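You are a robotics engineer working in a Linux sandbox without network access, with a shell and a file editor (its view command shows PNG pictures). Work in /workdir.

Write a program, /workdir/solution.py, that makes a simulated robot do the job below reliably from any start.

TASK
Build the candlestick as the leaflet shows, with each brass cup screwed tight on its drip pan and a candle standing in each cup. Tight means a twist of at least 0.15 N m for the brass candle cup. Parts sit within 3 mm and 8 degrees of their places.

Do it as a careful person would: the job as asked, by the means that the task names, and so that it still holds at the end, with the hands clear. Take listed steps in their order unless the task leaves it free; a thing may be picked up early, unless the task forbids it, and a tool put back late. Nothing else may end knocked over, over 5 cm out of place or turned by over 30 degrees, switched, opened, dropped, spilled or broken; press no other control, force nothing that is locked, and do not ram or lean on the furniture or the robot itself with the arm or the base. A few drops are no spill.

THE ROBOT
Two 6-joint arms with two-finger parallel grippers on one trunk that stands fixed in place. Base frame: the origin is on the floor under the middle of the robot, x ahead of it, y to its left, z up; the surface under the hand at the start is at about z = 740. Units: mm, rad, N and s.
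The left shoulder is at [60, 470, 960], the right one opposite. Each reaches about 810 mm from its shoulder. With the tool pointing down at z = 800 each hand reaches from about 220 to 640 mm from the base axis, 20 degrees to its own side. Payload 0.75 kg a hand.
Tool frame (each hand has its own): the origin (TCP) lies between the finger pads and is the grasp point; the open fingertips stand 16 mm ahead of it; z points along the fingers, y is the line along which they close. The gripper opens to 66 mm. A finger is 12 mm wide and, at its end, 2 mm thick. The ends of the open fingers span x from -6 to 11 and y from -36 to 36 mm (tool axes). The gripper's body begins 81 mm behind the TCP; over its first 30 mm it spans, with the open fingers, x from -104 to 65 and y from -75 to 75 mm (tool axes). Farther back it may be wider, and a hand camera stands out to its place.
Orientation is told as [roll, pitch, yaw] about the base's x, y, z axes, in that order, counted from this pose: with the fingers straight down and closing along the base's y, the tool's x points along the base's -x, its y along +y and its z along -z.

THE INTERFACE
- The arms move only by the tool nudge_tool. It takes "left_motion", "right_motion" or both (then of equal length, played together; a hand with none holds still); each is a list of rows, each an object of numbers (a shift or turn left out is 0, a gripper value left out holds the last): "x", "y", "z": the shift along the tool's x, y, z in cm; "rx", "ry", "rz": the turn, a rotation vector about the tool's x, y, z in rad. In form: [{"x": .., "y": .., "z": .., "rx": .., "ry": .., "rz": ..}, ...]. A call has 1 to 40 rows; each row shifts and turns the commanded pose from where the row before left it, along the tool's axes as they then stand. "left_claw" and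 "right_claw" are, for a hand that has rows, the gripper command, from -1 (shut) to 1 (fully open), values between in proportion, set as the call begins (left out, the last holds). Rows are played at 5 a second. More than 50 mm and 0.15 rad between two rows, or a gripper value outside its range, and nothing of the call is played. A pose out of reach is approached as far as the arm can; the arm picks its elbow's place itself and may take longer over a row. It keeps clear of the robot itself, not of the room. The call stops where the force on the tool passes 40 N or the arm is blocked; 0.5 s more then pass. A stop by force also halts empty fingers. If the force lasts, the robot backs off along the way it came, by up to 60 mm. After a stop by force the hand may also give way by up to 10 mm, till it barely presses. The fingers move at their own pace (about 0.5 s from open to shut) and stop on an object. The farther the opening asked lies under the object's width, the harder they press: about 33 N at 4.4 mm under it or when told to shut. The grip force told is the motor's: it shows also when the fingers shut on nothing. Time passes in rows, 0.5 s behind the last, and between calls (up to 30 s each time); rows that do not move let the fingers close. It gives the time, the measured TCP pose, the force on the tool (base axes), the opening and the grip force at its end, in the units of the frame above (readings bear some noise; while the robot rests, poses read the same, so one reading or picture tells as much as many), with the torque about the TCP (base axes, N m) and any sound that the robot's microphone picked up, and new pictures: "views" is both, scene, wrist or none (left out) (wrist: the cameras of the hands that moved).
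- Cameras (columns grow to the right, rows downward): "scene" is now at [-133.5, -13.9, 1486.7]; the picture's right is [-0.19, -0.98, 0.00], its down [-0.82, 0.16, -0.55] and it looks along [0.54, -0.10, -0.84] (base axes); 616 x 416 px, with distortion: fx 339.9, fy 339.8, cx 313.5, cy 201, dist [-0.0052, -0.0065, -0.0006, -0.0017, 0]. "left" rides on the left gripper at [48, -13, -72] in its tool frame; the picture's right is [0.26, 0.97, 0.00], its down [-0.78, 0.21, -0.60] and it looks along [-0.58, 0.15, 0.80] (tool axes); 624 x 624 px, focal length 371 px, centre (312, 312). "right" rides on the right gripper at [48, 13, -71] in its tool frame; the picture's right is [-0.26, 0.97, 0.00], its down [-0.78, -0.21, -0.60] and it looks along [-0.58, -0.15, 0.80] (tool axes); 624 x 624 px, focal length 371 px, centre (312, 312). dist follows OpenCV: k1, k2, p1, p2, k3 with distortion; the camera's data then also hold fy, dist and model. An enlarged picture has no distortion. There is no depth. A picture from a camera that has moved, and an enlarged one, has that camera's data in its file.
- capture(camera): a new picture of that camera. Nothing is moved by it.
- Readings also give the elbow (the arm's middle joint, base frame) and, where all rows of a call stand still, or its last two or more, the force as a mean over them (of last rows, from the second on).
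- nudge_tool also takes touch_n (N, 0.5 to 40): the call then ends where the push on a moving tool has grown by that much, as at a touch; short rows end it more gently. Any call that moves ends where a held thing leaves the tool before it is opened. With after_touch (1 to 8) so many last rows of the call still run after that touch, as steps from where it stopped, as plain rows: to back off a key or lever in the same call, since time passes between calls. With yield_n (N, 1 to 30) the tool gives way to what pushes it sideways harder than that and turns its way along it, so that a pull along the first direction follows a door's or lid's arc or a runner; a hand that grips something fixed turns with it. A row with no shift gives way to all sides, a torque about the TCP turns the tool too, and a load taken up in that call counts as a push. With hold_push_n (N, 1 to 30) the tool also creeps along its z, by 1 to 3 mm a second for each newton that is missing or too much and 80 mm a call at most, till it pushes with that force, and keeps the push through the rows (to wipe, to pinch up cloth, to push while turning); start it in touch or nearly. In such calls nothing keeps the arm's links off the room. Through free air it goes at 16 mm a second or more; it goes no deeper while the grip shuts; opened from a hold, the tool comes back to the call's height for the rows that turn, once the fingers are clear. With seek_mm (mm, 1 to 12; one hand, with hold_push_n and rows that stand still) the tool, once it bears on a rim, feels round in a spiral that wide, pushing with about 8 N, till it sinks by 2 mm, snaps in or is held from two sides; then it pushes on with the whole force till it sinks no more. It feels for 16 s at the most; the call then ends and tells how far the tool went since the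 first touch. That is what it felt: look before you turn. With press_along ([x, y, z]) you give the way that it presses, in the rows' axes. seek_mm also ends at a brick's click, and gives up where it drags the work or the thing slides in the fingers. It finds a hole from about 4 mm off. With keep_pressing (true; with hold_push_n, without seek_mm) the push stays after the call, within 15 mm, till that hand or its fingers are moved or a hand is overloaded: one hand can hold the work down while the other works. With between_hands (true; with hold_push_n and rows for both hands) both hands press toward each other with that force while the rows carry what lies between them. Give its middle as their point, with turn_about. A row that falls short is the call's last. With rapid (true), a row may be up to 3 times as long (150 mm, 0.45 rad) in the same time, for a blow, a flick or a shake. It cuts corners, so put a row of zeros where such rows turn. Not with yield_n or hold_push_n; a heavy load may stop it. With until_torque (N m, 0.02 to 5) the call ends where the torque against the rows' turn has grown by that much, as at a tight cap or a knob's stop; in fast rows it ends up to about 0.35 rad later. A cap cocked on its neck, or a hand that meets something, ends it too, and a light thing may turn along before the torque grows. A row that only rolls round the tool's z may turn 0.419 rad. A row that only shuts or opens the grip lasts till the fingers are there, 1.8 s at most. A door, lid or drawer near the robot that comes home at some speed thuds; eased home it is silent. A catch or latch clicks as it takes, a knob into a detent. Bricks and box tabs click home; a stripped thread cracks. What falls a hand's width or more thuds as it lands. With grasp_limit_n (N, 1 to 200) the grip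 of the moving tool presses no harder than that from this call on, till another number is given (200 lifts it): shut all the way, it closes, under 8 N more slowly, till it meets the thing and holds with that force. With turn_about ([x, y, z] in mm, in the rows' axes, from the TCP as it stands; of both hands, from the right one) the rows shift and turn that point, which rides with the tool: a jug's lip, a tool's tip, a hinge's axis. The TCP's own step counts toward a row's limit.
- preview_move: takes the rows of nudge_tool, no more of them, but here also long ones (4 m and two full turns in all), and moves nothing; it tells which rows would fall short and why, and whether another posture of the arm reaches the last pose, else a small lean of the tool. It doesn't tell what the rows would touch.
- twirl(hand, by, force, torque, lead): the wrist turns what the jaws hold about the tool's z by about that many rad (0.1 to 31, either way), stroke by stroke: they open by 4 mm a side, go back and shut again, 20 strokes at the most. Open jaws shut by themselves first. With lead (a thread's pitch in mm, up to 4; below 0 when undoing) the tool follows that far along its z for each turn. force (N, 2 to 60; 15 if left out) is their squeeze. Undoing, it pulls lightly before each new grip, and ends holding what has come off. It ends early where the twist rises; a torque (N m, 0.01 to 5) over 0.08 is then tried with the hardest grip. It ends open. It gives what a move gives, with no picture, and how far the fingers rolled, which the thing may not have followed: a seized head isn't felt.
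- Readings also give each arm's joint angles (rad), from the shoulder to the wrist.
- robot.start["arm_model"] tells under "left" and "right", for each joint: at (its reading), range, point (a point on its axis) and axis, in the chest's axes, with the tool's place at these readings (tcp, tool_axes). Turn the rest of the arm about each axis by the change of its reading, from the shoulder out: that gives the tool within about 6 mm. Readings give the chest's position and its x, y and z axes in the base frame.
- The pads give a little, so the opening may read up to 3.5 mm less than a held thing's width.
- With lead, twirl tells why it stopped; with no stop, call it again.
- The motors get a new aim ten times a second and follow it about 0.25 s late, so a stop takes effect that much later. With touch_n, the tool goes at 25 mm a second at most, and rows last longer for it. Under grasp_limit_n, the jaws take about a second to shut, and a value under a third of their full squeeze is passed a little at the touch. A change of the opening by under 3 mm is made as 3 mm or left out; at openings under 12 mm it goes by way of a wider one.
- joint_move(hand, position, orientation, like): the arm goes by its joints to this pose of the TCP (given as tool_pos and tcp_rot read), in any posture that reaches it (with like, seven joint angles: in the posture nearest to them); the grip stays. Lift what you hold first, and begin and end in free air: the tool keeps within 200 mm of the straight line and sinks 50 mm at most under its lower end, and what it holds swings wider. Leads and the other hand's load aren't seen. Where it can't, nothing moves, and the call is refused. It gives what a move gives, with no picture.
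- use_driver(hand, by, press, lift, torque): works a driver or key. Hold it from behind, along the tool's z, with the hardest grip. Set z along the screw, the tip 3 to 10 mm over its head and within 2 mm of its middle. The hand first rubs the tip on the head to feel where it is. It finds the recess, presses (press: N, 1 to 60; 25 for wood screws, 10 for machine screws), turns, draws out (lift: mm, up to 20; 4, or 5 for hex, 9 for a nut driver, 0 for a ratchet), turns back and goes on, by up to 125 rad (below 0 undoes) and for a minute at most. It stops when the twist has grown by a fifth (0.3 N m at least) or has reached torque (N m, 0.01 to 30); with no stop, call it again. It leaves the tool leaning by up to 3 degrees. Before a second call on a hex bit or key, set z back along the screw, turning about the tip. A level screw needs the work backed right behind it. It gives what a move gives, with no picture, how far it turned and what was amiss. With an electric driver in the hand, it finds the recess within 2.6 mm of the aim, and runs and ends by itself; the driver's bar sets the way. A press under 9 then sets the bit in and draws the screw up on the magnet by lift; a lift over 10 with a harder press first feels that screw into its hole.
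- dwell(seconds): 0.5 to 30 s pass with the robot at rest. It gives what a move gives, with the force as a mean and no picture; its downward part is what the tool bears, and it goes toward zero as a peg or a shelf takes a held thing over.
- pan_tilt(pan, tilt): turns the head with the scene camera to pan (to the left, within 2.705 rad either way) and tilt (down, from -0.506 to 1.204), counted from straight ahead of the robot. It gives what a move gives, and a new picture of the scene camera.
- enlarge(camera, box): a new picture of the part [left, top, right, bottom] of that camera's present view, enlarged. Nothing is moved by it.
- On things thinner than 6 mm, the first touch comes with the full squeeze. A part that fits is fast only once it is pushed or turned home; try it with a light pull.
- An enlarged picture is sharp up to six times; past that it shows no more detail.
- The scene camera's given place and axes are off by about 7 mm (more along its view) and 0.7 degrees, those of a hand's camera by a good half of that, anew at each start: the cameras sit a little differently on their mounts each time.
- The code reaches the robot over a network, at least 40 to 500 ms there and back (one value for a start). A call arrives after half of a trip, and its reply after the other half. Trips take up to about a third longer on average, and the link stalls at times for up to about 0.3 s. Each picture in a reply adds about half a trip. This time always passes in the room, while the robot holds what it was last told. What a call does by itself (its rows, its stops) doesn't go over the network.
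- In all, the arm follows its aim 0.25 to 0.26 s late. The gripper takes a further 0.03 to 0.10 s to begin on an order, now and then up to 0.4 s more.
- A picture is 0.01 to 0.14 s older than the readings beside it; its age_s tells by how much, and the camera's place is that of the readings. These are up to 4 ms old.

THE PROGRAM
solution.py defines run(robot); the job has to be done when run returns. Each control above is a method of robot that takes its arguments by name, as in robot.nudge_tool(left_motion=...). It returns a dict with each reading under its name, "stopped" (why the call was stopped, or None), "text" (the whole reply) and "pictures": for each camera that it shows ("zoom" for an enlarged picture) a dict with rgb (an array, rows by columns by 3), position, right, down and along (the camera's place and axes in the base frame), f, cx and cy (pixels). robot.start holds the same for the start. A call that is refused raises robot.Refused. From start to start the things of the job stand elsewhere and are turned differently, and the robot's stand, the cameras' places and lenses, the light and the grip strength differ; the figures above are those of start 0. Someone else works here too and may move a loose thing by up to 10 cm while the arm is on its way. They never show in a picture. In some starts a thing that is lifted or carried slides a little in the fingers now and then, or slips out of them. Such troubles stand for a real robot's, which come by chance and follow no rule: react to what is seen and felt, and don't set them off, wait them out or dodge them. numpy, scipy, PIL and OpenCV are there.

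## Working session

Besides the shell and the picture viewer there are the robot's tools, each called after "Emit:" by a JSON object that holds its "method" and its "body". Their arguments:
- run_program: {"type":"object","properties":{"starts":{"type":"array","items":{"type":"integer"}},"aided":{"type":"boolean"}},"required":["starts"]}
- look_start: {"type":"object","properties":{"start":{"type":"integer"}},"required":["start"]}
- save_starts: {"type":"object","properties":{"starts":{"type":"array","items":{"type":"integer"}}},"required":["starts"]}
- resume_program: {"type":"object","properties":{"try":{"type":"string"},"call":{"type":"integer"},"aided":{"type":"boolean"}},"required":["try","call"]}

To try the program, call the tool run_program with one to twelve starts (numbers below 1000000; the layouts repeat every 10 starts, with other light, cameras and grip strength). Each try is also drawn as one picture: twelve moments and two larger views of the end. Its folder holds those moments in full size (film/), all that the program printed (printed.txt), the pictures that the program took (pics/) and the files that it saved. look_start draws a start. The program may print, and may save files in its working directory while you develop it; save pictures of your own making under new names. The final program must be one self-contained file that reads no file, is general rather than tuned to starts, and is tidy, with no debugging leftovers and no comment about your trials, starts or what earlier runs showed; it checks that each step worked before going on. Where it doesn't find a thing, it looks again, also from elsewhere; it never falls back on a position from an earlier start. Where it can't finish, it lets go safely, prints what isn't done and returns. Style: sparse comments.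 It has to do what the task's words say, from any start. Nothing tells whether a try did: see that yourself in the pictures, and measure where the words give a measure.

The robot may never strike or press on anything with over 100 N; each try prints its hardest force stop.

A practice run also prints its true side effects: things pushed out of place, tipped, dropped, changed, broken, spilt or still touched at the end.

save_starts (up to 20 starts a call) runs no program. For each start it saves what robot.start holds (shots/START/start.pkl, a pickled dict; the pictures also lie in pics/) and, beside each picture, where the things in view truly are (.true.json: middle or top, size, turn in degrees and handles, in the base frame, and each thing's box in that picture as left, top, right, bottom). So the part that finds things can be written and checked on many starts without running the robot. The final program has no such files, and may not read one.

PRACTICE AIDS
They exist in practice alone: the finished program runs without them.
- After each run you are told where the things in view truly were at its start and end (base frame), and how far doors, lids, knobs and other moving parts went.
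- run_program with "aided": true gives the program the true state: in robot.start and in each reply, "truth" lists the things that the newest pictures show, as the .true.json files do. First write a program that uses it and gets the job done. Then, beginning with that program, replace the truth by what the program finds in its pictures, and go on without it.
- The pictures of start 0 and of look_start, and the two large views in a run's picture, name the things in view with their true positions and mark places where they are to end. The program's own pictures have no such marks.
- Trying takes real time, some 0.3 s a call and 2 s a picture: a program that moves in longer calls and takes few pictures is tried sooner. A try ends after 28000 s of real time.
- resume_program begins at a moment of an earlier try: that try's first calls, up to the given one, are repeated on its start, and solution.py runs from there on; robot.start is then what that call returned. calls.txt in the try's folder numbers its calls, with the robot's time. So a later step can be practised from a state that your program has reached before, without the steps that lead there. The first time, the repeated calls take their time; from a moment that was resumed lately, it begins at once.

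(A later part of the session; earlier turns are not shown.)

```bash
cd /workdir; cat dev/j_skills.py
```

```text
# ---------------------------------------------------------------- picking up, setting down, fitting on

class Slot:
    """A place on the candlestick: on which part, where on it, and how far above it a part first meets its guide."""

    def __init__(self, kind, carrier, local, entry):
        self.kind, self.carrier, self.local, self.entry, self.part, self.done = kind, carrier, local, entry, None, False

    def planned(self, site):
        return site if self.carrier is None else self.carrier.planned(site) @ self.local

    @property
    def T(self):
        return self.carrier.part.T @ self.local

    def mount(self, part):
        part.put(self.carrier.part, self.local, variances(*PLAY[part.kind]))
        part.known, part.mounted, self.part = True, True, part

    def unmount(self):
        part, self.part, self.done = self.part, None, False
        part.put(None, part.T, np.zeros((6, 6)))
        part.mounted = False
        return part

    def offset(self, part):
        return apply(inv(self.T), part.T[:3, 3])

    def skew(self):
        return heading((inv(self.local) @ self.part.local)[:3, 0])

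    def seated(self):
        error = inv(self.local) @ self.part.local
        return abs(error[2, 3]) < 3 and norm(error[:2, 3]) < 4 and error[2, 2] > np.cos(0.13)


PAN_FLOOR, CUP_FLOOR = 3.0, 14.6
STROKE, TIGHT = 2.7, 0.26
POST_PLAY, SWEEP = 0.12, 0.27
FORKS = Grasps(CUP, (0, 180), (0, 12, 24), [30], 6.5, 26.5, 20)
PLAY = {BALL: (0.4, 0.4, 0.3, 0.01, 0.01, 0.06), SPACER: (0.4, 0.4, 0.4, 0.015, 0.015, 0.06),
        LONG: (0.4, 0.4, 0.4, 0.015, 0.015, 0.06), SHORT: (0.4, 0.4, 0.5, 0.015, 0.015, 0.06),
        PAN: (0.5, 0.5, 0.3, 0.015, 0.015, 0.003), CUP: (0.3, 0.3, 0.5, 0.01, 0.01, 0.003), CANDLE: (1, 1, 1.5, 0.03, 0.03, 0.003)}


def make_slots():
    """The leaflet's places in its order, the foot first."""
    slots, z = [Slot(FOOT, None, np.eye(4), 0)], POST_BASE
    for kind, thickness, turn in ((BALL, 40, 0), (LONG, LONG.hub, 0), (SPACER, 34, 0), (SHORT, SHORT.hub, np.pi / 2)):
        slots.append(Slot(kind, slots[0], frame(UP * z, rot_z(turn)), POST_TOP - z))
        z += thickness
    studs = [(arm, (s * arm.kind.reach, 0, arm.kind.seat), arm.kind.stud) for arm in (slots[2], slots[4]) for s in (1, -1)]
    studs.append((slots[4], (0, 0, SHORT.hub), POST_TOP - z))
    cups = [Slot(CUP, arm, frame(at + UP * PAN_FLOOR), length - PAN_FLOOR) for arm, at, length in studs]
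    return (slots + [Slot(PAN, arm, frame(at), length) for arm, at, length in studs] + cups
            + [Slot(CANDLE, cup, frame(UP * CUP_FLOOR), CUP.height - CUP_FLOOR) for cup in cups])


def hover_over(kind, G, T):
    """Where the open fingers wait before they go down round a part, from the grasp."""
    if kind is FOOT:
        return -42 * G[..., :3, 2] * (1, 1, 0) / np.linalg.norm(G[..., :2, 2], axis=-1, keepdims=True) + 14 * UP
    top = (spheres_at(kind, T) @ (0, 0, 1, 1)).max()
    return UP * np.maximum(top + 32 - G[..., 2, 3], 42)[..., None]


def slideway(hand, part, spheres):
    """The shift that brings a part on the table 1 mm nearer to the shoulder, and how many of those are free."""
    own, inward, ways = part.spheres, unit((SHOULDER[hand.name] - part.middle) * (1, 1, 0)), []
    spheres = np.vstack([spheres[flat_gaps(part.middle, spheres) < 300], [0, 0, 0, 1]])
    for turn in (0, 0.35, -0.35, 0.7, -0.7):
        way = rot_z(turn) @ inward / np.cos(turn)
        gaps = (flat_gaps(own[:, :3] + np.arange(0, 111, 10)[:, None, None] * way, spheres).min(2) - own[:, 3]).min(1)
        ways.append((way, 10 * np.cumprod(gaps[1:] > min(10, gaps[0] - 1)).sum()))
    return max(ways, key=lambda w: w[1])


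class Skills(Eyes):
    def __init__(self, robot):
        super().__init__(robot)
        self.parked = set()

    def parking(self, hand):
        side = np.sign(SHOULDER[hand.name][1])
        return frame((280, side * 500, 1060), rot_z(side * 0.13) @ DOWNWARD)

    def park(self, hand):
        if hand.name not in self.parked:
            self.travel(hand, self.parking(hand), alone=False)
            self.parked.add(hand.name)

    def travel(self, hand, goal, opening=None, look=False, alone=True):
        for other in self.hands if alone else ():
            if other is not hand:
                self.park(other)
        self.parked.discard(hand.name)
        load = spheres_at(hand.held.kind, hand.held.local) if hand.held else NOTHING
        path = route(hand, goal, hand.width if hand.held else max(hand.width, opening or 0), self.obstacles(hand.held), load)
        hand.follow(path, 0.8 if hand.held else 1.0, opening, look)

    def pick(self, hand, part, grasp):
        """Takes the part and lifts it; false if it turns out to lie otherwise than planned."""
        planned = part.T
        hover = hover_over(part.kind, planned @ grasp.G, planned)
        self.travel(hand, shifted(planned @ grasp.G, hover), grasp.opening, look=True)
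        if not self.look_for(hand, part):
            self.lose(part, "is not where it was")
        change, G, spheres, perched = untwist(inv(planned) @ part.T), part.T @ grasp.G, self.beside(part), part.perched
        if norm(change[:3]) > 8 or norm(change[3:]) > 0.17 or rate(hand, G[None], grasp, spheres, hover, lenience=1, lifting=False) > 99:
            return False
        slide = 0 if perched else overload(hand, G, grasp)
        if slide:
            way, free = slideway(hand, part, spheres)
            slide = way * min(slide, free)
        if norm((hand.T[:3, 3] - hover - G[:3, 3])[:2]) > 4:
            hand.go(shifted(G, 0.8 * hover))
        held_at = apply(inv(grasp.G), UP * grasp.height)
        if grasp.opening < grasp.width + 13:
            hand.go(shifted(G, 0.55 * hover))
            hand.sink(held_at, apply(G, held_at) + 0.4 * hover, 4.5, 0.9)
        else:
            hand.go(shifted(G, 9 * UP))
        hand.sink(held_at, apply(G, held_at), 4.5, 0.9)
        if not -4 < hand.grip(0) - grasp.width < min(2.5, 0.15 * grasp.width):
            hand.grip(grasp.opening)
            part.loosen(in_own_axes(part.T, (4, 4, 0, 0, 0, 0.1 * bool(part.kind.symmetry))))
            part.turn_known = False
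            raise Trouble("the fingers did not shut on the %s" % part.kind.name)
        local, hand.origin = inv(hand.T) @ part.T, shifted(part.T, slide)
        local[1, 3] -= apply(local, UP * grasp.height)[1]
        part.put(hand.tool, local, in_own_axes(local, (1.0, 0.3, 1.0, 0.012, 0.035, 0.03)))
        hand.held, hand.grasp, hand.unloaded = part, grasp, hand.trim.copy()
        if np.any(slide):
            hand.go(shifted(hand.T, slide), 0.2, free=False)
        if part.kind is not FOOT:
            level = hand.T[2, 3]
            hand.go(shifted(hand.T, 30 * UP))
            if hand.T[2, 3] < level + 8:
                hand.strength -= 0.03
                raise Trouble("the %s hand does not lift the %s" % (hand.name, part.kind.name))
        if perched:
            self.retreat(hand)
        return True

    def feel_hold(self, hand):
        part = hand.held
        if hand.width < hand.grasp.width - 6:
            part.put(None, part.T, np.zeros((6, 6)))
            hand.held, hand.trim = None, hand.unloaded
            self.lose(part, "slipped out of the fingers")

    def check_hold(self, hand, *sought):
        self.feel_hold(hand)
        hand.held.loosen(in_own_axes(hand.held.local, (0.3, 0.05, 0.3, 0.003, 0.015, 0.003)))
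        return self.look(hand, hand.held, *sought)

    def let_go(self, hand, opening=None):
        part, T = hand.held, hand.held.T
        hand.grip(opening or hand.grasp.opening - 1)
        hand.held, hand.trim = None, hand.unloaded
        return part, T

    def set_down(self, hand, goal):
        part = hand.held
        self.travel(hand, shifted(goal @ inv(part.local), 24 * UP), look=True)
        self.check_hold(hand)
        G = goal @ inv(part.local)
        hand.go(shifted(G, 8 * UP))
        if not hand.sink(np.zeros(3), G[:3, 3] + (0.5 if rest_of(goal) == LYING else -1.0) * UP, give=5):
            if hand.T[2, 3] > G[2, 3] + 7 and norm((goal - hand.origin)[:3, 3]) > 5:
                self.ground.block(goal[:3, 3])
                raise Trouble("something lies where the %s was to go" % part.kind.name)
            hand.ease()
        self.leave(hand)

    def leave(self, hand):
        """Opens the fingers on a part that stands on the table, and sees that it does."""
        part, T = self.let_go(hand)
        G = hand.T
        part.lay(rested(part.kind, T), 1.5, 0.04)
        hand.go(shifted(G, hover_over(part.kind, G, part.T)), look=True)
        if not self.look_for(hand, part):
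            self.lose(part, "did not stay where it was put")

    def retreat(self, hand):
        """Lifts the hand, and what it holds, clear of whatever is right under it."""
        low = hand.held.spheres if hand.held else balls([hand.T[:3, 3]], 16)
        below = self.around(hand.held.T if hand.held else hand.T, hand.held)[1]
        lift = (below @ (0, 0, 1, 1)).max(initial=TABLE + 20) + 15 - (low @ (0, 0, 1, -1)).min()
        if lift > 0:
            hand.go(raised(hand, hand.T, hand.T[2, 3] + lift))

    def around(self, T, *but):
        """The obstacles apart from those on the axis of T, and those on it."""
        spheres = self.obstacles(*but)
        on_axis = np.linalg.norm(spheres[:, :2] - T[:2, 3], axis=1) < 23
        return spheres[~on_axis], spheres[on_axis]

    def beside(self, part):
        return self.around(part.T, part)[0] if part.perched else self.obstacles(part)

    def shake(self, how=1.0):
        """Allows for what a touch may have done to the candlestick."""
        self.foot.loosen(variances(0.4, 0.4, 0, 0, 0, 0.008) * how ** 2)
        for slot in self.slots[1:]:
            if slot.part is not None and slot.kind is not CUP:
                sigmas = np.array(PLAY[slot.kind]) / 2
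                sigmas[5] *= how if slot.kind.symmetry == 2 else 1
                slot.part.loosen(variances(*sigmas))

    def sees_candlestick(self):
        """Whether the last look has shown the candlestick, and its arms above all, where they should be."""
        built = {slot: self.fits[slot.part] for slot in self.slots if slot.done and slot.part in self.fits}
        arms = [fit for slot, fit in built.items() if slot.kind not in (FOOT, BALL, SPACER)]
        points = sum(fit.points for fit in arms)
        unseen = sum(fit.points for fit in built.values()) > 30 and not any(fit.believed for fit in built.values())
        return not unseen and (points <= 60 or sum(fit.count for fit in arms) >= 0.45 * points)

    def check_candlestick(self):
        if not self.sees_candlestick():
            self.doubtful = True
            raise Trouble("the candlestick is not where it was")

    def line_up(self, hand, slot, spin):
        """Brings the held part just over its guide; gives the tool frame for each height of the part over its place."""
        part, carrier = hand.held, slot.carrier.part
        at = lambda lift: slot.T @ frame(UP * lift, spin) @ inv(part.local)
        over = at(slot.entry + 22)
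        spheres, between = self.around(slot.T, part)
        asides = np.array([shifted(over, -back * unit(over[:3, 0] * (1, 1, 0))) for back in (34, 20, 0, -20, -34)])
        q, guide = hand.solve(asides), np.array([apply(inv(G @ hand.camera.local) @ slot.T, UP * slot.entry) for G in asides])
        free = (leeway(q) > 0.01) & (q[:, 2] > 0.35) & (room(hand, q, hand.width, spheres, between, spheres_at(part.kind, part.local)) > 8)
        free[2], shown = True, np.abs(guide[:, :2]).max(1) < 0.6 * guide[:, 2]
        self.travel(hand, asides[np.argmax(free * (1 + shown))], look=True)
        self.check_hold(hand, carrier)
        if not self.sees_candlestick():
            self.shake(4)
            self.check_hold(hand, carrier)
        self.check_candlestick()
        if not self.fits[part].believed:
            raise Trouble("the %s is not seen in the fingers" % part.kind.name)
        for _ in range(3):
            hand.go(at(slot.entry + 21))
            hand.go(at(slot.entry + 12), look=True)
            expected = slot.offset(part)
            self.check_hold(hand, carrier)
            if norm((slot.offset(part) - expected)[:2]) < 2:
                break
            self.shake(2)
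        hand.sink(part.local[:3, 3], apply(slot.T, UP * (slot.entry + 2)), within=0.45)
        return at

    def fit_on(self, hand, slot, spin):
        """Lowers the held part over its post or stud, or into its cup, and lets go."""
        part = hand.held
        for _ in range(4):
            at = self.line_up(hand, slot, spin)
            _, between = self.around(slot.T, part)
            lowest = next(lift for lift in np.arange(-2.0, 200, 2) if box_gap(at(lift)[None], BODY, between)[0] > 5)
            guided = max(slot.entry - (27 if slot.entry > 25 else 6), lowest)
            hand.sink(part.local[:3, 3], apply(slot.T, UP * guided), within=1.5)
            on = slot.offset(part)[2] < max(guided, 0) + 2.5
            if on:
                stride, give = (10, 13) if guided > 25 else (4, 6)
                hand.sink(part.local[:3, 3], apply(slot.T, UP * lowest), stride, give=give)
            self.shake()
            if on and part.kind.symmetry:
                on = slot.offset(part)[2] < max(lowest, 0) + 4.5
            elif on:
                on = self.check_hold(hand) and slot.offset(part)[2] < guided + 1 and norm(slot.offset(part)[:2]) < 5
            if on:
                break
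            hand.go(at(slot.entry + 22))
        else:
            self.post_felt = False
            raise Trouble("the %s would not go on" % part.kind.name)
        self.let_go(hand)
        slot.mount(part)
        self.settle(hand, slot)

    def settle(self, hand, slot):
        """Draws the open hand back and sees that the part sits in its place."""
        part, G = slot.part, hand.T
        top = max((s[2] + s[3] for s in self.around(slot.T)[1]))
        hand.go(shifted(G, 22 * UP), look=True)
        seen = self.look(hand, part) or self.fits[part].points < 30
        hand.go(raised(hand, G, max(top + 30, G[2, 3] + 30)))
        slot.done = seen and slot.seated()
        if not slot.done:
            raise Trouble("the %s does not sit in its place" % part.kind.name)

    def screw_on(self, hand, slot, spin):
        """Sets the cup on its stud and gives it the first turn without letting go."""
        part = hand.held
        q = hand.solve(slot.T @ frame(UP * (slot.entry + 10), spin) @ inv(part.local))
        spin = rot_z(q[5] + STROKE) @ spin
        for attempt in range(4):
            self.line_up(hand, slot, spin)
            entered = hand.sink(part.local[:3, 3], apply(slot.T, UP * (slot.entry - 4)), 2.5, within=1.2, give=7)
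            if entered:
                hand.sink(part.local[:3, 3], apply(slot.T, UP * 3.5), 2.5, within=1.2, give=3)
            self.shake()
            if entered or attempt or slot.offset(part)[2] < slot.entry - 2:
                hand.roll(STROKE - hand.q[5], 0.7, look=True)
                if self.check_hold(hand) and slot.offset(part)[2] < slot.entry - 1.2:
                    break
            hand.go(shifted(hand.T, UP * (slot.entry + 22 - slot.offset(part)[2])), 0.3)
        else:
            raise Trouble("the cup would not go on its stud")
        self.let_go(hand, 36)
        slot.mount(part)
        part.local = shifted(part.local, 3.5 * UP)
        self.tighten(hand, slot)

    def tighten(self, hand, slot):
        """Turns the cup stroke by stroke, with the open fingers round it, until the wrist feels it tight."""
        part, axis = slot.part, -hand.flange.local[:3, 3]
        for _ in range(10):
            hand.roll(-STROKE - hand.q[5], look=True)
            self.shake()
            part.loosen(variances(0, 0, 0.8, 0, 0, 0))
            if not self.look(hand, part):
                self.doubtful = True
                raise Trouble("the cup is not seen on its stud")
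            target = apply(part.T, UP * (CUP.grip[0] + CUP.grip[1]))
            if not -12 < (target - apply(hand.T, axis))[2] < 4:
                hand.go(shifted(hand.T, target + 4 * UP - apply(hand.T, axis)))
            hand.sink(axis, target, within=1.2)
            if not -3 < hand.grip(0) - CUP.grip[2] < 2:
                hand.grip(44)
                raise Trouble("the fingers did not shut on the cup")
            felt = self.stroke(hand, axis)
            hand.grip(36)
            if felt > 0.85 * TIGHT:
                break
        else:
            raise Trouble("the cup does not come tight")
        self.shake(2.5)
        slot.mount(part)
        self.settle(hand, slot)

    def stroke(self, hand, axis):
        """Gives the most twist felt. Near the seat it goes in small steps, as pads that slip would push the cup aside."""
        start, felt, small, loaded = apply(hand.T, axis), 0.0, 0, 0
        for _ in range(24):
            if felt > TIGHT or loaded > 8 or hand.q[5] > STROKE - 0.05 or norm((apply(hand.T, axis) - start)[:2]) > 7:
                break
            if small > 0 or felt > 0.13:
                hand.roll(0.12, rest=2)
                small, loaded = small - 1, loaded + (felt > 0.13)
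            else:
                hand.roll(STROKE - hand.q[5], 0.5, until_torque=0.08)
                small = 4
            felt = max(felt, hand.felt_twist())
        return felt

    # -- the arms have play on the post until the top cup clamps them

    def fork(self, arm, sweep):
        """Brings open fingers down round one of the arm's cups; gives the hand and the cup's slot."""
        rated = []
        for cup in [slot for slot in self.slots if slot.kind is CUP and slot.carrier is arm][:2]:
            spheres, facing_away = self.around(cup.T)[0], FORKS.G[:, 0, 0] * cup.local[0, 3] < 0
            for hand in self.hands:
                cost = 3.0 * facing_away + sum(rate(hand, T @ cup.local @ FORKS.G, FORKS, spheres, 40 * UP, lifting=False)
                                               for T in (arm.part.T, arm.T @ frame(R=rot_z(sweep))))
                rated.append((cost.min(), hand, cup, FORKS[cost.argmin()]))
        cost, hand, cup, grasp = min(rated, key=lambda r: r[0])
        if cost == np.inf:
            raise Trouble("the %s is out of reach" % arm.kind.name)
        hand.grasp = grasp
        self.travel(hand, shifted(cup.T @ grasp.G, 36 * UP), grasp.opening, look=True)
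        self.look_at_arm(hand, cup)
        hand.go(shifted(cup.T @ grasp.G, 6 * UP))
        hand.sink(np.zeros(3), (cup.T @ grasp.G)[:3, 3], within=1.5)
        self.look_at_arm(hand, cup)
        return hand, cup

    def look_at_arm(self, hand, cup):
        if not self.look(hand, cup.part):
            self.doubtful = True
            raise Trouble("the %s is not where it was" % cup.carrier.kind.name)

    def push(self, hand, cup, skew, firmly=False):
        """Pushes the cup with the side of a finger until its arm has that skew; what lies on the arm goes along."""
        arm, slack = cup.carrier, (hand.width - FORKS.width) / 2
        at = lambda turn: (arm.part.T @ frame(R=rot_z(turn)) @ cup.local @ hand.grasp.G)[:3, 3]
        turn, start = skew - arm.skew(), at(0)
        way = hand.T[:3, 1] * np.sign(hand.T[:3, 1] @ (at(turn) - start))
        goal = at(turn) + slack * way
        if norm(goal - hand.T[:3, 3]) > 6:
            hand.go(frame(goal - 3 * way * (not firmly), hand.T[:3, :3]), 0.2, free=not firmly)
        if not firmly:
            hand.sink(np.zeros(3), goal, within=0.4)
        turn *= max((hand.T[:3, 3] - start) @ way - slack, 0) / ((at(turn) - start) @ way)
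        for slot in self.slots[self.slots.index(arm):5]:
            slot.part.turn(turn)
            slot.part.loosen(variances(0.3, 0.3, 0, 0, 0, 0.005 + 0.2 * abs(turn)))
        hand.go(frame(at(0), hand.T[:3, :3]), 0.3, look=True)

    def find_square(self, hand, cup, way):
        """Turns the long arm until it takes the foot along; it then stands at the end of its play."""
        stood = self.foot.T[:3, 3]
        for _ in range(3):
            self.push(hand, cup, way * SWEEP, firmly=True)
            beyond = cup.carrier.skew() - way * POST_PLAY
            self.foot.turn(beyond)
            self.foot.loosen(variances(3, 3, 0, 0, 0, 0.05))
            for slot in self.slots[1:5]:
                slot.part.turn(np.clip(slot.skew() - beyond, -POST_PLAY, POST_PLAY) - slot.skew())
                slot.part.put(self.foot, slot.part.local, variances(*PLAY[slot.kind][:5], 0.001 if slot is cup.carrier else 0.02))
            self.look_at_arm(hand, cup)
            if norm(self.foot.T[:3, 3] - stood) > 1.5:
                return

    def sweep_gap(self, way):
        built = [slot.part for slot in self.slots if slot.part]
        spheres, about = np.vstack([p.spheres for p in built]), self.foot.T
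        swept = [np.c_[apply(about @ frame(R=rot_z(way * turn)) @ inv(about), spheres[:, :3]), spheres[:, 3]] for turn in (SWEEP / 2, SWEEP)]
        return min(gap(S, self.obstacles(*built)) for S in swept)

    def square_arms(self):
        """Sets the long arm to the middle of its play, and the short arm straight across it."""
        long_arm, short_arm = self.slots[2], self.slots[4]
        way = max((1, -1), key=lambda w: min(self.sweep_gap(w), 20) + 10 * w * long_arm.skew())
        for arm, sweep in ((long_arm, way * SWEEP * (self.sweep_gap(way) > 5)), (short_arm, 0)):
            hand, cup = self.fork(arm, sweep)
            if sweep:
                self.find_square(hand, cup, way)
            for _ in range(5):
                if abs(arm.skew()) * arm.kind.reach > 0.6:
                    self.push(hand, cup, 0.0)
                    self.look_at_arm(hand, cup)
            self.retreat(hand)
```

```bash
cd /workdir; cat dev/l_job.py dev/i_eyes.py
```

```text
# ---------------------------------------------------------------- the job

class Job(Planner):
    def __init__(self, robot):
        super().__init__(robot)
        self.inspected, self.dragged, self.squarings, self.square = set(), 0, 0, False

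    def begin(self):
        for hand in self.hands:
            lifted = hand.line(hand.q, raised(hand, hand.T, 1050))
            hand.follow(np.vstack([lifted, hand.solve(self.parking(hand))]))
            self.parked.add(hand.name)
        self.map_table()
        for hand in self.hands:
            self.calibrate(hand)

    def calibrate(self, hand):
        side, checks = np.sign(SHOULDER[hand.name][1]), 0
        for x, y, turn, lean in ((400, 130, 0.0, 0.0), (420, 280, 1.3, -0.35), (400, 200, -1.5, -0.4)):
            X = np.array([x, side * y, 985.0])
            goal = frame(X, rot_z(heading(X - SHOULDER[hand.name]) + side * turn) @ rot_y(lean) @ DOWNWARD)
            self.travel(hand, raised(hand, goal, 985), 44, look=True)
            checks += self.check_fingers(hand, self.picture(hand))
            self.look(hand)
        if not checks:
            raise Trouble("the %s camera does not see its fingers" % hand.name)

    # -- finding what is lost

    def survey(self):
        """Checks the loose parts with the scene camera, and looks for the lost ones."""
        for hand in self.hands:
            self.park(hand)
        view, before, armed = self.overview(), self.foot.T, bool(self.slots[2].part)
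        colours = Colours(view)
        if armed:
            self.find_candlestick(view, colours)
        for part in self.loose() + [self.foot] * (self.foot.known and not armed):
            fit = self.measure(view, self.scene, part, least=0.4)
            part.known = fit.points < 25 or fit.share > 0.25
        self.adopt(view, self.scene, True, colours=colours)
        if not armed:
            self.keep_turn(before)
        for slot in self.slots[-5:]:
            if slot.done and self.foot.known:
                slot.done = self.measure(view, self.scene, slot.part, least=0.4).share > 0.25 or slot in self.inspected
        self.doubtful = False

    def peer(self, X, turn=0.0, hand=None):
        """Brings a hand's camera over the point; gives that hand."""
        hand = hand or min(self.hands, key=lambda h: reach_of(h, X))
        az = heading(X - SHOULDER[hand.name]) + turn
        above = frame(X * (1, 1, 0) - 80 * flat(az) + UP * TABLE, rot_z(az) @ DOWNWARD)
        self.travel(hand, raised(hand, above, 1010 if self.slots[-5].part else 960), 66, look=True)
        return hand

    def search(self):
        last = [p.middle for p in self.lost() if p.T[2, 3] > 0]
        self.survey()
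        places = [(X, turn) for turn in (0, 1.2) for X in last] + [(self.foot.middle, turn) for turn in (-1.2, 1.2) if self.foot.known]
        places += [(X, 0) for X in grid((620, 460, 300), (-330, -110, 110, 330), [TABLE])]
        for wary in (True, False):
            for X, turn in places:
                if self.lost():
                    hand = self.peer(X, turn)
                    self.look(hand)
                    self.adopt(self.view, hand.camera, True, np.clip([X[:2] - 220, X[:2] + 220], *BENCH), wary=wary)
        if self.lost():
            self.missed.clear()
            self.unrest += 5
            raise Trouble("the %s is not found" % self.lost()[0].kind.name)
        if self.site is None:
            for hand in self.hands:
                self.park(hand)
            self.map_table()

    # -- working through the leaflet

    def foot_stands(self, hand):
        """Sees from above that the post is still where it was, before the hand comes down beside it."""
        expected = self.foot.middle
        if not self.look_for(self.peer(expected, hand=hand), self.foot):
            self.lose(self.foot, "is not where it was")
        return norm(self.foot.middle - expected) < 8

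    def drag(self, hand, way):
        path = [hand.q]
        for T in way[1:]:
            path.extend(hand.line(path[-1], T @ inv(self.foot.local)))
        hand.follow(path, 0.3, free=False)
        for _ in range(3):
            miss = (way[-1] - self.foot.T)[:3, 3] * (1, 1, 0)
            if norm(miss) > 4:
                hand.step(hand.posture(shifted(hand.T, miss), hand.q) - hand.q)
        self.dragged, self.post_felt = self.dragged + 1, True
        self.leave(hand)

    def check_site(self):
        """Decides whether the foot stays where it stands; only a grip on its post tells well how it is turned."""
        foot_slot = self.slots[0]
        if self.slots[2].part:
            self.site = self.foot.T
        elif self.site is None or foot_slot.done and norm((self.foot.T - self.site)[:2, 3]) > 15:
            foot_slot.done = False
            self.choose_site()
        elif not self.post_felt and self.dragged < 6:
            foot_slot.done = False
        elif not foot_slot.done:
            self.keep_turn(self.site)
            able = all(self.screwers(self.foot.T).values())
            if able and (self.dragged > 2 or self.rehearse(self.foot.T, standing=True) < np.inf):
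                self.site, foot_slot.done = self.foot.T, True
            elif norm((self.foot.T - self.site)[:2, 3]) < 10:
                self.choose_site()

    def inspect(self, slot):
        """Looks closely at a part that may not sit in its place, and finishes it or gives it up as loose."""
        part = slot.part
        self.inspected.add(slot)
        for turn in (0.0, 0.9, -0.9):
            part.loosen(variances(0.5, 0.5, 2, 0.02, 0.02, 0))
            hand = self.peer(part.middle, turn)
            if self.look(hand, part):
                break
        else:
            self.check_candlestick()
            self.lose(slot.unmount(), "is not on the candlestick")
        if part.kind is CUP and rest_of(part.T) == UPRIGHT and norm(slot.offset(part)[:2]) < 9:
            hand = min(self.screwers(self.foot.T)[slot] or self.hands, key=lambda h: reach_of(h, part.middle))
            over = apply(part.T, UP * (CUP.height + 32))
            self.travel(hand, frame(over, rot_z(heading(over - SHOULDER[hand.name])) @ DOWNWARD), 40)
            self.tighten(hand, slot)
        elif slot.seated():
            slot.done = True
        else:
            slot.unmount()

    def carry_out(self, move):
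        hand, part, slot = move.hand, move.part, move.slot
        if part is self.foot and not self.foot_stands(hand) or not self.pick(hand, part, move.grasp):
            self.unrest += 0.3
            return
        if part is self.foot:
            self.drag(hand, move.goal)
        elif slot is None:
            self.set_down(hand, move.goal)
        else:
            try:
                (self.screw_on if part.kind is CUP else self.fit_on)(hand, slot, move.goal)
            finally:
                if not part.known and norm((part.T - slot.T)[:2, 3]) < 45:
                    slot.mount(part)
        self.unrest = 0.0

    def step(self):
        """Does the next piece of work; false when all is done."""
        for hand in self.hands:
            if self.unrest and hand.name not in self.parked:
                self.recover(hand)
        if self.lost() or self.doubtful:
            self.search()
        for slot in self.slots[1:]:
            if slot.part and not slot.done:
                self.inspect(slot)
        if all(slot.done for slot in self.slots):
            self.survey()
            return not all(slot.done for slot in self.slots)
        self.ground.refresh(self.scene.T, np.vstack([NOTHING] + [p.spheres for p in self.loose()]))
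        if next(slot for slot in self.slots if not slot.done) is self.top_cup and self.squarings < 4:
            if not self.square or max(abs(self.slots[k].skew()) for k in (2, 4)) > 0.02:
                self.squarings, self.square = self.squarings + 1, False
                self.square_arms()
                self.square, self.unrest = True, 0.0
                return True
        self.check_site()
        move = self.plan()
        if not move:
            self.site = self.site if self.slots[0].done else None
            self.doubtful = True
            raise Trouble("no way is found to go on")
        self.carry_out(move)
        return True

    def resting_place(self, hand):
        """A place for the held part that the hand reaches well: where it came from, or near to there."""
        part, origin = hand.held, hand.origin
        places = self.spots(part, rest_of(origin))[0]
        if gap(spheres_at(part.kind, origin), self.obstacles(part)) > 0:
            places = np.concatenate([[origin], places])
        away = np.linalg.norm((places - origin)[:, :3, 3], axis=1)
        nearest = np.argsort(away)[:150]
        spins = turns(2, np.radians(ROUND[::2] if part.kind.symmetry != 2 else [0]))
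        places = (places[nearest, None] @ frames(np.zeros(3), spins)).reshape(-1, 4, 4)
        cost = rate(hand, places @ inv(part.local), hand.grasp, self.obstacles(part), 30 * UP, lenience=1)
        cost += np.repeat(away[nearest] / 50 + (self.unrest - 1) * self.random.random(len(nearest)), len(spins))
        return places[cost.argmin()] if np.isfinite(cost).any() else origin

    def recover(self, hand):
        """Frees a hand after a mishap; what it still holds goes back to the table."""
        if hand.held:
            hand.grip(0)
            self.feel_hold(hand)
        if hand.held and (hand.held is self.foot or norm((hand.held.T - hand.origin)[:3, 3]) < 9):
            hand.ease()
            self.leave(hand)
        self.retreat(hand)
        if hand.held:
            self.set_down(hand, self.resting_place(hand))

    def work(self):
        troubles = 0
        for _ in range(130):
            try:
                if not self.step():
                    return
            except Trouble as trouble:
                print("Trying again: %s." % trouble)
                self.unrest, troubles = self.unrest + 1, troubles + 1
                if self.unrest > 9 or troubles > 20:
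                    raise

    def finish(self):
        """Sets down what is still held, takes the hands away and tells what is not done."""
        for hand in self.hands:
            for attempt in range(4 * (hand.name not in self.parked and self.ground is not None)):
                try:
                    if hand.held and attempt > 1:
                        hand.sink(np.zeros(3), hand.T[:3, 3] * (1, 1, 0) + UP * (TABLE + 18), 7)
                        self.let_go(hand)
                    self.recover(hand)
                    self.park(hand)
                    break
                except Exception as trouble:
                    print("While clearing the hands: %s." % trouble)
        missing = [slot.kind.name for slot in self.slots[1:] if not slot.done]
        print("Not done: %s." % ", ".join(missing) if missing else "The candlestick is built.")


def run(robot):
    job = Job(robot)
    try:
        job.begin()
        job.work()
    except Exception as trouble:
        print("Stopping: %s." % trouble)
    job.finish()

# ---------------------------------------------------------------- keeping track of the parts

class Eyes:
    """Holds the belief about the parts and feeds it from the cameras."""

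    def __init__(self, robot):
        self.robot, self.belief = robot, Belief()
        self.hands = [Hand(robot, self.belief, name) for name in HANDS]
        self.parts = [Part(self.belief, kind) for kind in KINDS for _ in range(kind.count)]
        self.slots = make_slots()
        self.foot = self.slots[0].part = self.parts[0]
        self.top_cup = self.slots[-6]
        self.scene = self.ground = None
        self.missed, self.doubtful, self.post_felt = [], False, False

    def of_kind(self, kind):
        return [p for p in self.parts if p.kind is kind]

    def lost(self):
        return [p for p in self.parts if not p.known and p.kind.grip]

    def lose(self, part, how):
        part.known = False
        self.missed.append((part.kind, part.T))
        raise Trouble("the %s %s" % (part.kind.name, how))

    def obstacles(self, *but):
        left_out = lambda p: p in but or p.mounted and self.foot in but
        return np.vstack([self.ground.spheres] + [p.spheres for p in self.parts if p.known and not left_out(p)])

    def bodies(self, viewer, *but):
        camera = inv(viewer.T)
        bodies = [(p.kind.shape, camera @ p.T) for p in self.parts if p.known and p not in but]
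        for hand in self.hands:
            if viewer is hand.camera:
                bodies += [(blades(hand.width), camera @ hand.T), (roots(hand.width), camera @ hand.T)]
        return [(shape, T) for shape, T in bodies if shape.stuff == BLACK or apply(T, shape.middle)[2] > 10]

    def overview(self):
        """The whole work area, stitched from enlarged pictures of the scene camera."""
        if self.scene is None:
            self.wide = View.of(self.robot.pan_tilt(pan=0.0, tilt=0.88)["pictures"]["scene"])
            self.scene = Node(self.belief, None, self.wide.T, variances(8, 8, 14, 0.014, 0.014, 0.014))
        wide, pics = self.wide, []
        for near, far in ((BENCH[0, 0] - 15, 470), (440, BENCH[1, 0] + 50)):
            uv = wide.project([(x, y, TABLE) for x in (near, far) for y in BENCH[:, 1]])
            low, high = np.maximum(uv.min(0), 0), np.minimum(uv.max(0), (wide.w, wide.h))
            edges = np.linspace(low[0], high[0], 4)
            for left, right in zip(edges, edges[1:]):
                box = [max(int(left) - 3, 0), int(low[1]), min(int(right) + 3, wide.w), int(high[1])]
                pics.append(self.robot.enlarge(camera="scene", box=box)["pictures"]["zoom"])
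        view = View.stitched(pics, 1100)
        view.T = self.scene.T
        return view

    def map_table(self):
        view, leaflet = self.overview(), self.parts[-1]
        self.wide.T, colours = self.scene.T, Colours(view)
        leaflet.lay(leaflet_in(self.wide), 10, 0.02)
        self.adopt(view, self.scene, colours=colours, wary=False)
        self.measure(view, self.scene, leaflet, least=0.3)
        self.ground = Ground(view, colours, self.bodies(self.scene))

    def picture(self, hand):
        pic = hand.reply.get("pictures", {}).pop(hand.name, None) or self.robot.capture(camera=hand.name)["pictures"][hand.name]
        view = View.of(pic)
        view.T = hand.camera.T
        return view

    def adopt(self, view, viewer, anyhow=False, region=BENCH, colours=None, wary=True):
        """Looks in the picture for the parts whose place is not known, resting as usual or anyhow; if wary, not among other things."""
        lost = self.lost() + [p for p in self.of_kind(RACK) if not (p.known or anyhow)]
        wanted = {p.kind: (sum(o.kind is p.kind for o in lost), rests_of(p.kind, anyhow)) for p in lost}
        fingers = [b for b in self.bodies(viewer) if b[0].stuff == BLACK]
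        phantoms = [(kind, T) for kind, T in self.missed if sum(k is kind and norm((F - T)[:3, 3]) < 8 for k, F in self.missed) == 2]
        known = [(p.kind, p.T) for p in self.parts if p.known and (self.foot.known or not p.mounted)]
        barred = lambda X: wary and self.ground.cluttered(X)
        for sighting in detect(view, wanted, known + phantoms, fingers, region, colours, barred) if lost else ():
            part = next(p for p in self.of_kind(sighting.kind) if not p.known)
            part.lay(sighting.T, 40, 0.3)
            part.turn_known, part.vague = False, anyhow and viewer is self.scene
            self.post_felt &= part is not self.foot
            self.belief.fuse(viewer, part, sighting.fit, model_noise(view, part.kind.shape, sighting.fit.T))
        view.T = viewer.T

    def blur(self, view, shape, T, S):
        """How far off in pixels the outline may be, as a whole and at its ends."""
        sight = T[:3, :3].T @ apply(T, shape.middle)
        J = (np.eye(3) - np.outer(unit(sight), unit(sight))) @ np.c_[np.eye(3), np.cross(np.eye(3), shape.middle).T]
        ends = shape.radius * np.sqrt(np.trace(S[3:, 3:]) + unit(sight) @ S[:3, :3] @ unit(sight) / norm(sight) ** 2)
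        return np.sqrt(np.linalg.eigvalsh(J @ S @ J.T)[-1]) * view.f / norm(sight), ends * view.f / norm(sight)

    def measure(self, view, viewer, part, doubt=None, least=0.5, starts=(np.eye(4),)):
        """Fits the part where it is expected, give or take `doubt`; tells the fit, and believes a good one."""
        shape = part.kind.shape
        T, _, S = self.belief.between(viewer, part)
        hiding = overlapping(view, shape, T, self.bodies(viewer, part))
        noise, extra = model_noise(view, shape, T), np.zeros((6, 6)) if doubt is None else doubt
        whole, ends = self.blur(view, shape, T, S + extra)
        reach = float(np.clip(3 + ends, 4, 9))
        fitted = lambda start, cov: fit_edges(view, [(shape, np.eye(4))], start, np.linalg.inv(cov + noise), hiding,
                                              min(3 * whole, 70) if whole > 1.7 else 0, (reach, 0.7 * reach, 3, 2))
        fit = max((fitted(T @ F, S + extra) for F in starts), key=lambda f: f.share)
        if part.kind.symmetry == 4 and not part.mounted and view.f > 1.6 * norm(T[:3, 3]):
            bare, eye = part is self.foot and self.slots[2].part is None, unit(inv(T)[:3, 3] - UP * part.kind.height)
            turn = post_turn(view, fit.T, hiding) if bare and fit.share >= least else None
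            if turn is not None and abs(turn) > 0.17 and part.parent is None:
                part.turn(turn + untwist(inv(T) @ fit.T)[5])
                extra = extra + variances(0, 0, 0, 0, 0, 0.06)
                fit = fitted(fit.T @ frame(R=rot_z(turn)), S + extra)
            elif turn is None and (not part.turn_known if bare else part is not self.foot and fit.share < 0.9 and eye[2] > 0.5):
                loose = extra + variances(0, 0, 0, 0, 0, 0.2)
                turned = max((fitted(T @ frame(R=rot_z(a)), S + loose) for a in (0, 0.26, -0.26, 0.52, -0.52, 0.78)), key=lambda f: f.share)
                if bare or turned.share > fit.share + 0.06:
                    fit, extra = turned, loose
            part.turn_known |= fit.share >= least
        if fit.share >= least and fit.count >= 18:
            part.loosen(extra)
            fit.believed = self.belief.fuse(viewer, part, fit, noise, 40)
        view.T = viewer.T
        return fit

    def in_view(self, view, farthest):
        camera, seen = inv(view.T), []
        for p in self.parts:
            P = apply(camera, p.middle)
            if p.known and p.kind is not LEAFLET and P[2] > 20 and norm(P) < farthest + p.kind.shape.radius:
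                if view.inside(view.pixel(P), -0.5 * p.kind.shape.radius * view.f / P[2]):
                    seen.append((norm(P) - p.kind.shape.radius, p))
        return [p for _, p in sorted(seen, key=lambda s: s[0])]

    def orient(self, view, viewer):
        """Puts the camera right by all loose parts at once, while its own place is too vague for single fits."""
        parts = [p for p in self.in_view(view, 520) if p.parent is None]
        if not parts:
            return
        anchor = min(parts, key=lambda p: norm(view.project(p.middle) - view.c))
        T, _, S = self.belief.between(viewer, anchor)
        whole, _ = self.blur(view, anchor.kind.shape, T, S)
        if whole > 7 and len(parts) > 2:
            group = [(p.kind.shape, inv(anchor.T) @ p.T) for p in parts]
            fingers = [b for b in self.bodies(viewer) if b[0].stuff == BLACK]
            fit = max((fit_edges(view, group, frame(R=rot_z(roll)) @ T, np.linalg.inv(S + variances(2, 2, 2, 0.01, 0.01, 0.01)), fingers,
                                 min(3 * whole, 75), (14, 10, 7, 5, 4, 3)) for roll in (0, -0.05, 0.05)), key=lambda f: f.count)
            if fit.share > 0.25:
                self.belief.fuse(viewer, anchor, fit, variances(2, 2, 2, 0.008, 0.008, 0.008))
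                view.T = viewer.T

    def look(self, hand, *sought):
        """Updates what the hand's camera sees; true if all the sought parts are found."""
        view = self.picture(hand)
        self.orient(view, hand.camera)
        others = [p for p in self.in_view(view, 380) if p not in sought and p is not hand.held][:7]
        fits = {p: self.measure(view, hand.camera, p, least=0.5 if p in sought else 0.6) for p in list(sought) + others}
        for part in sought:
            for shift, turn in ((2, 0.06), (6, 0.2)):
                if not fits[part].believed or fits[part].share < 0.7:
                    rocks = part.kind is CUP and rest_of(part.T) == LYING
                    lean, rise = (turn, shift) if part.parent else (turn, shift / 3) if rocks else (0.003, 0.2)
                    doubt = in_own_axes(part.local, (shift, shift, rise, lean, lean, turn))
                    tips = (0, -0.08, 0.08, -0.18, 0.18) if part is hand.held else (0,)
                    starts = [inv(part.local) @ frame(R=rot_y(tip)) @ part.local for tip in tips]
                    least = max(0.55, fits[part].share + (0.1 if fits[part].believed else -0.05))
                    again = self.measure(view, hand.camera, part, doubt, least, starts)
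                    fits[part] = again if again.believed else fits[part]
        self.view, self.fits = view, fits
        return all(fits[p].believed for p in sought)

    def look_for(self, hand, part):
        """Looks at a part on the table; where it is not as expected, or was seen only from afar, it is sought afresh."""
        seen = self.look(hand, part)
        if (not seen or part.vague) and not (part is self.foot and self.slots[1].part):
            before, X = part.T, part.middle
            part.known = False
            self.adopt(self.view, hand.camera, True, np.clip([X[:2] - 140, X[:2] + 140], *BENCH), wary=not self.ground.cluttered(X))
            if seen and not part.known:
                part.known = True
            elif part.known and part is self.foot:
                self.keep_turn(before)
            seen, part.vague = part.known, False
        return seen

    def keep_turn(self, T):
        """Of the foot's four like turns, takes the one nearest to T."""
        quarter = np.pi / 2 * np.round(heading(self.foot.T[:3, :3].T @ T[:3, 0]) / (np.pi / 2))
        if quarter and self.foot.known:
            self.foot.lay(self.foot.T @ frame(R=rot_z(quarter)), 2.0, 0.05)

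    def find_candlestick(self, view, colours):
        """Looks for the foot with all that is on it as one thing, within a quarter turn of where it was."""
        base = frame(self.foot.T[:3, 3], rot_z(np.pi / 2))
        built = [(slot.kind, inv(base) @ slot.planned(self.foot.T)) for slot in self.slots if slot.part]
        shape = Shape([(apply(T, kind.shape.V[a:b]), stuff) for kind, T in built for a, b, stuff in kind.shape.pieces])
        whole = Kind("candlestick", shape, [spheres_at(*b) for b in built], 2, None)
        for sighting in detect(view, {whole: (1, [UPRIGHT])}, [], (), base[:2, 3] + [[-130], [130]], colours):
            move = untwist(inv(base) @ sighting.T)
            if norm(move[:2]) > 4 or abs(move[5]) > 0.04:
                self.foot.lay(sighting.T @ inv(base) @ self.foot.T, 3.0, 0.03)
                for slot in self.slots[1:5]:
                    if slot.done:
                        slot.mount(slot.part)

    def check_fingers(self, hand, view):
        """Finds where the camera sits on the hand from the fingers' outline."""
        T = inv(hand.camera.local)
        fit = max((fit_edges(view, [(blades(hand.width), np.eye(4))], shifted(T, (0, 0, dz)), spread(8, 8, 8, 0.005, 0.005, 0.005),
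                             [(roots(hand.width), shifted(T, (0, 0, dz)))], 40, (16, 10, 6, 4, 3, 2)) for dz in (-10, -3, 4, 11)),
                  key=lambda f: f.share)
        good = fit.share > 0.75 and self.belief.fuse(hand.camera, hand.tool, fit, variances(0.2, 0.2, 0.3, 0.002, 0.002, 0.002))
        view.T = hand.camera.T
        return good
```

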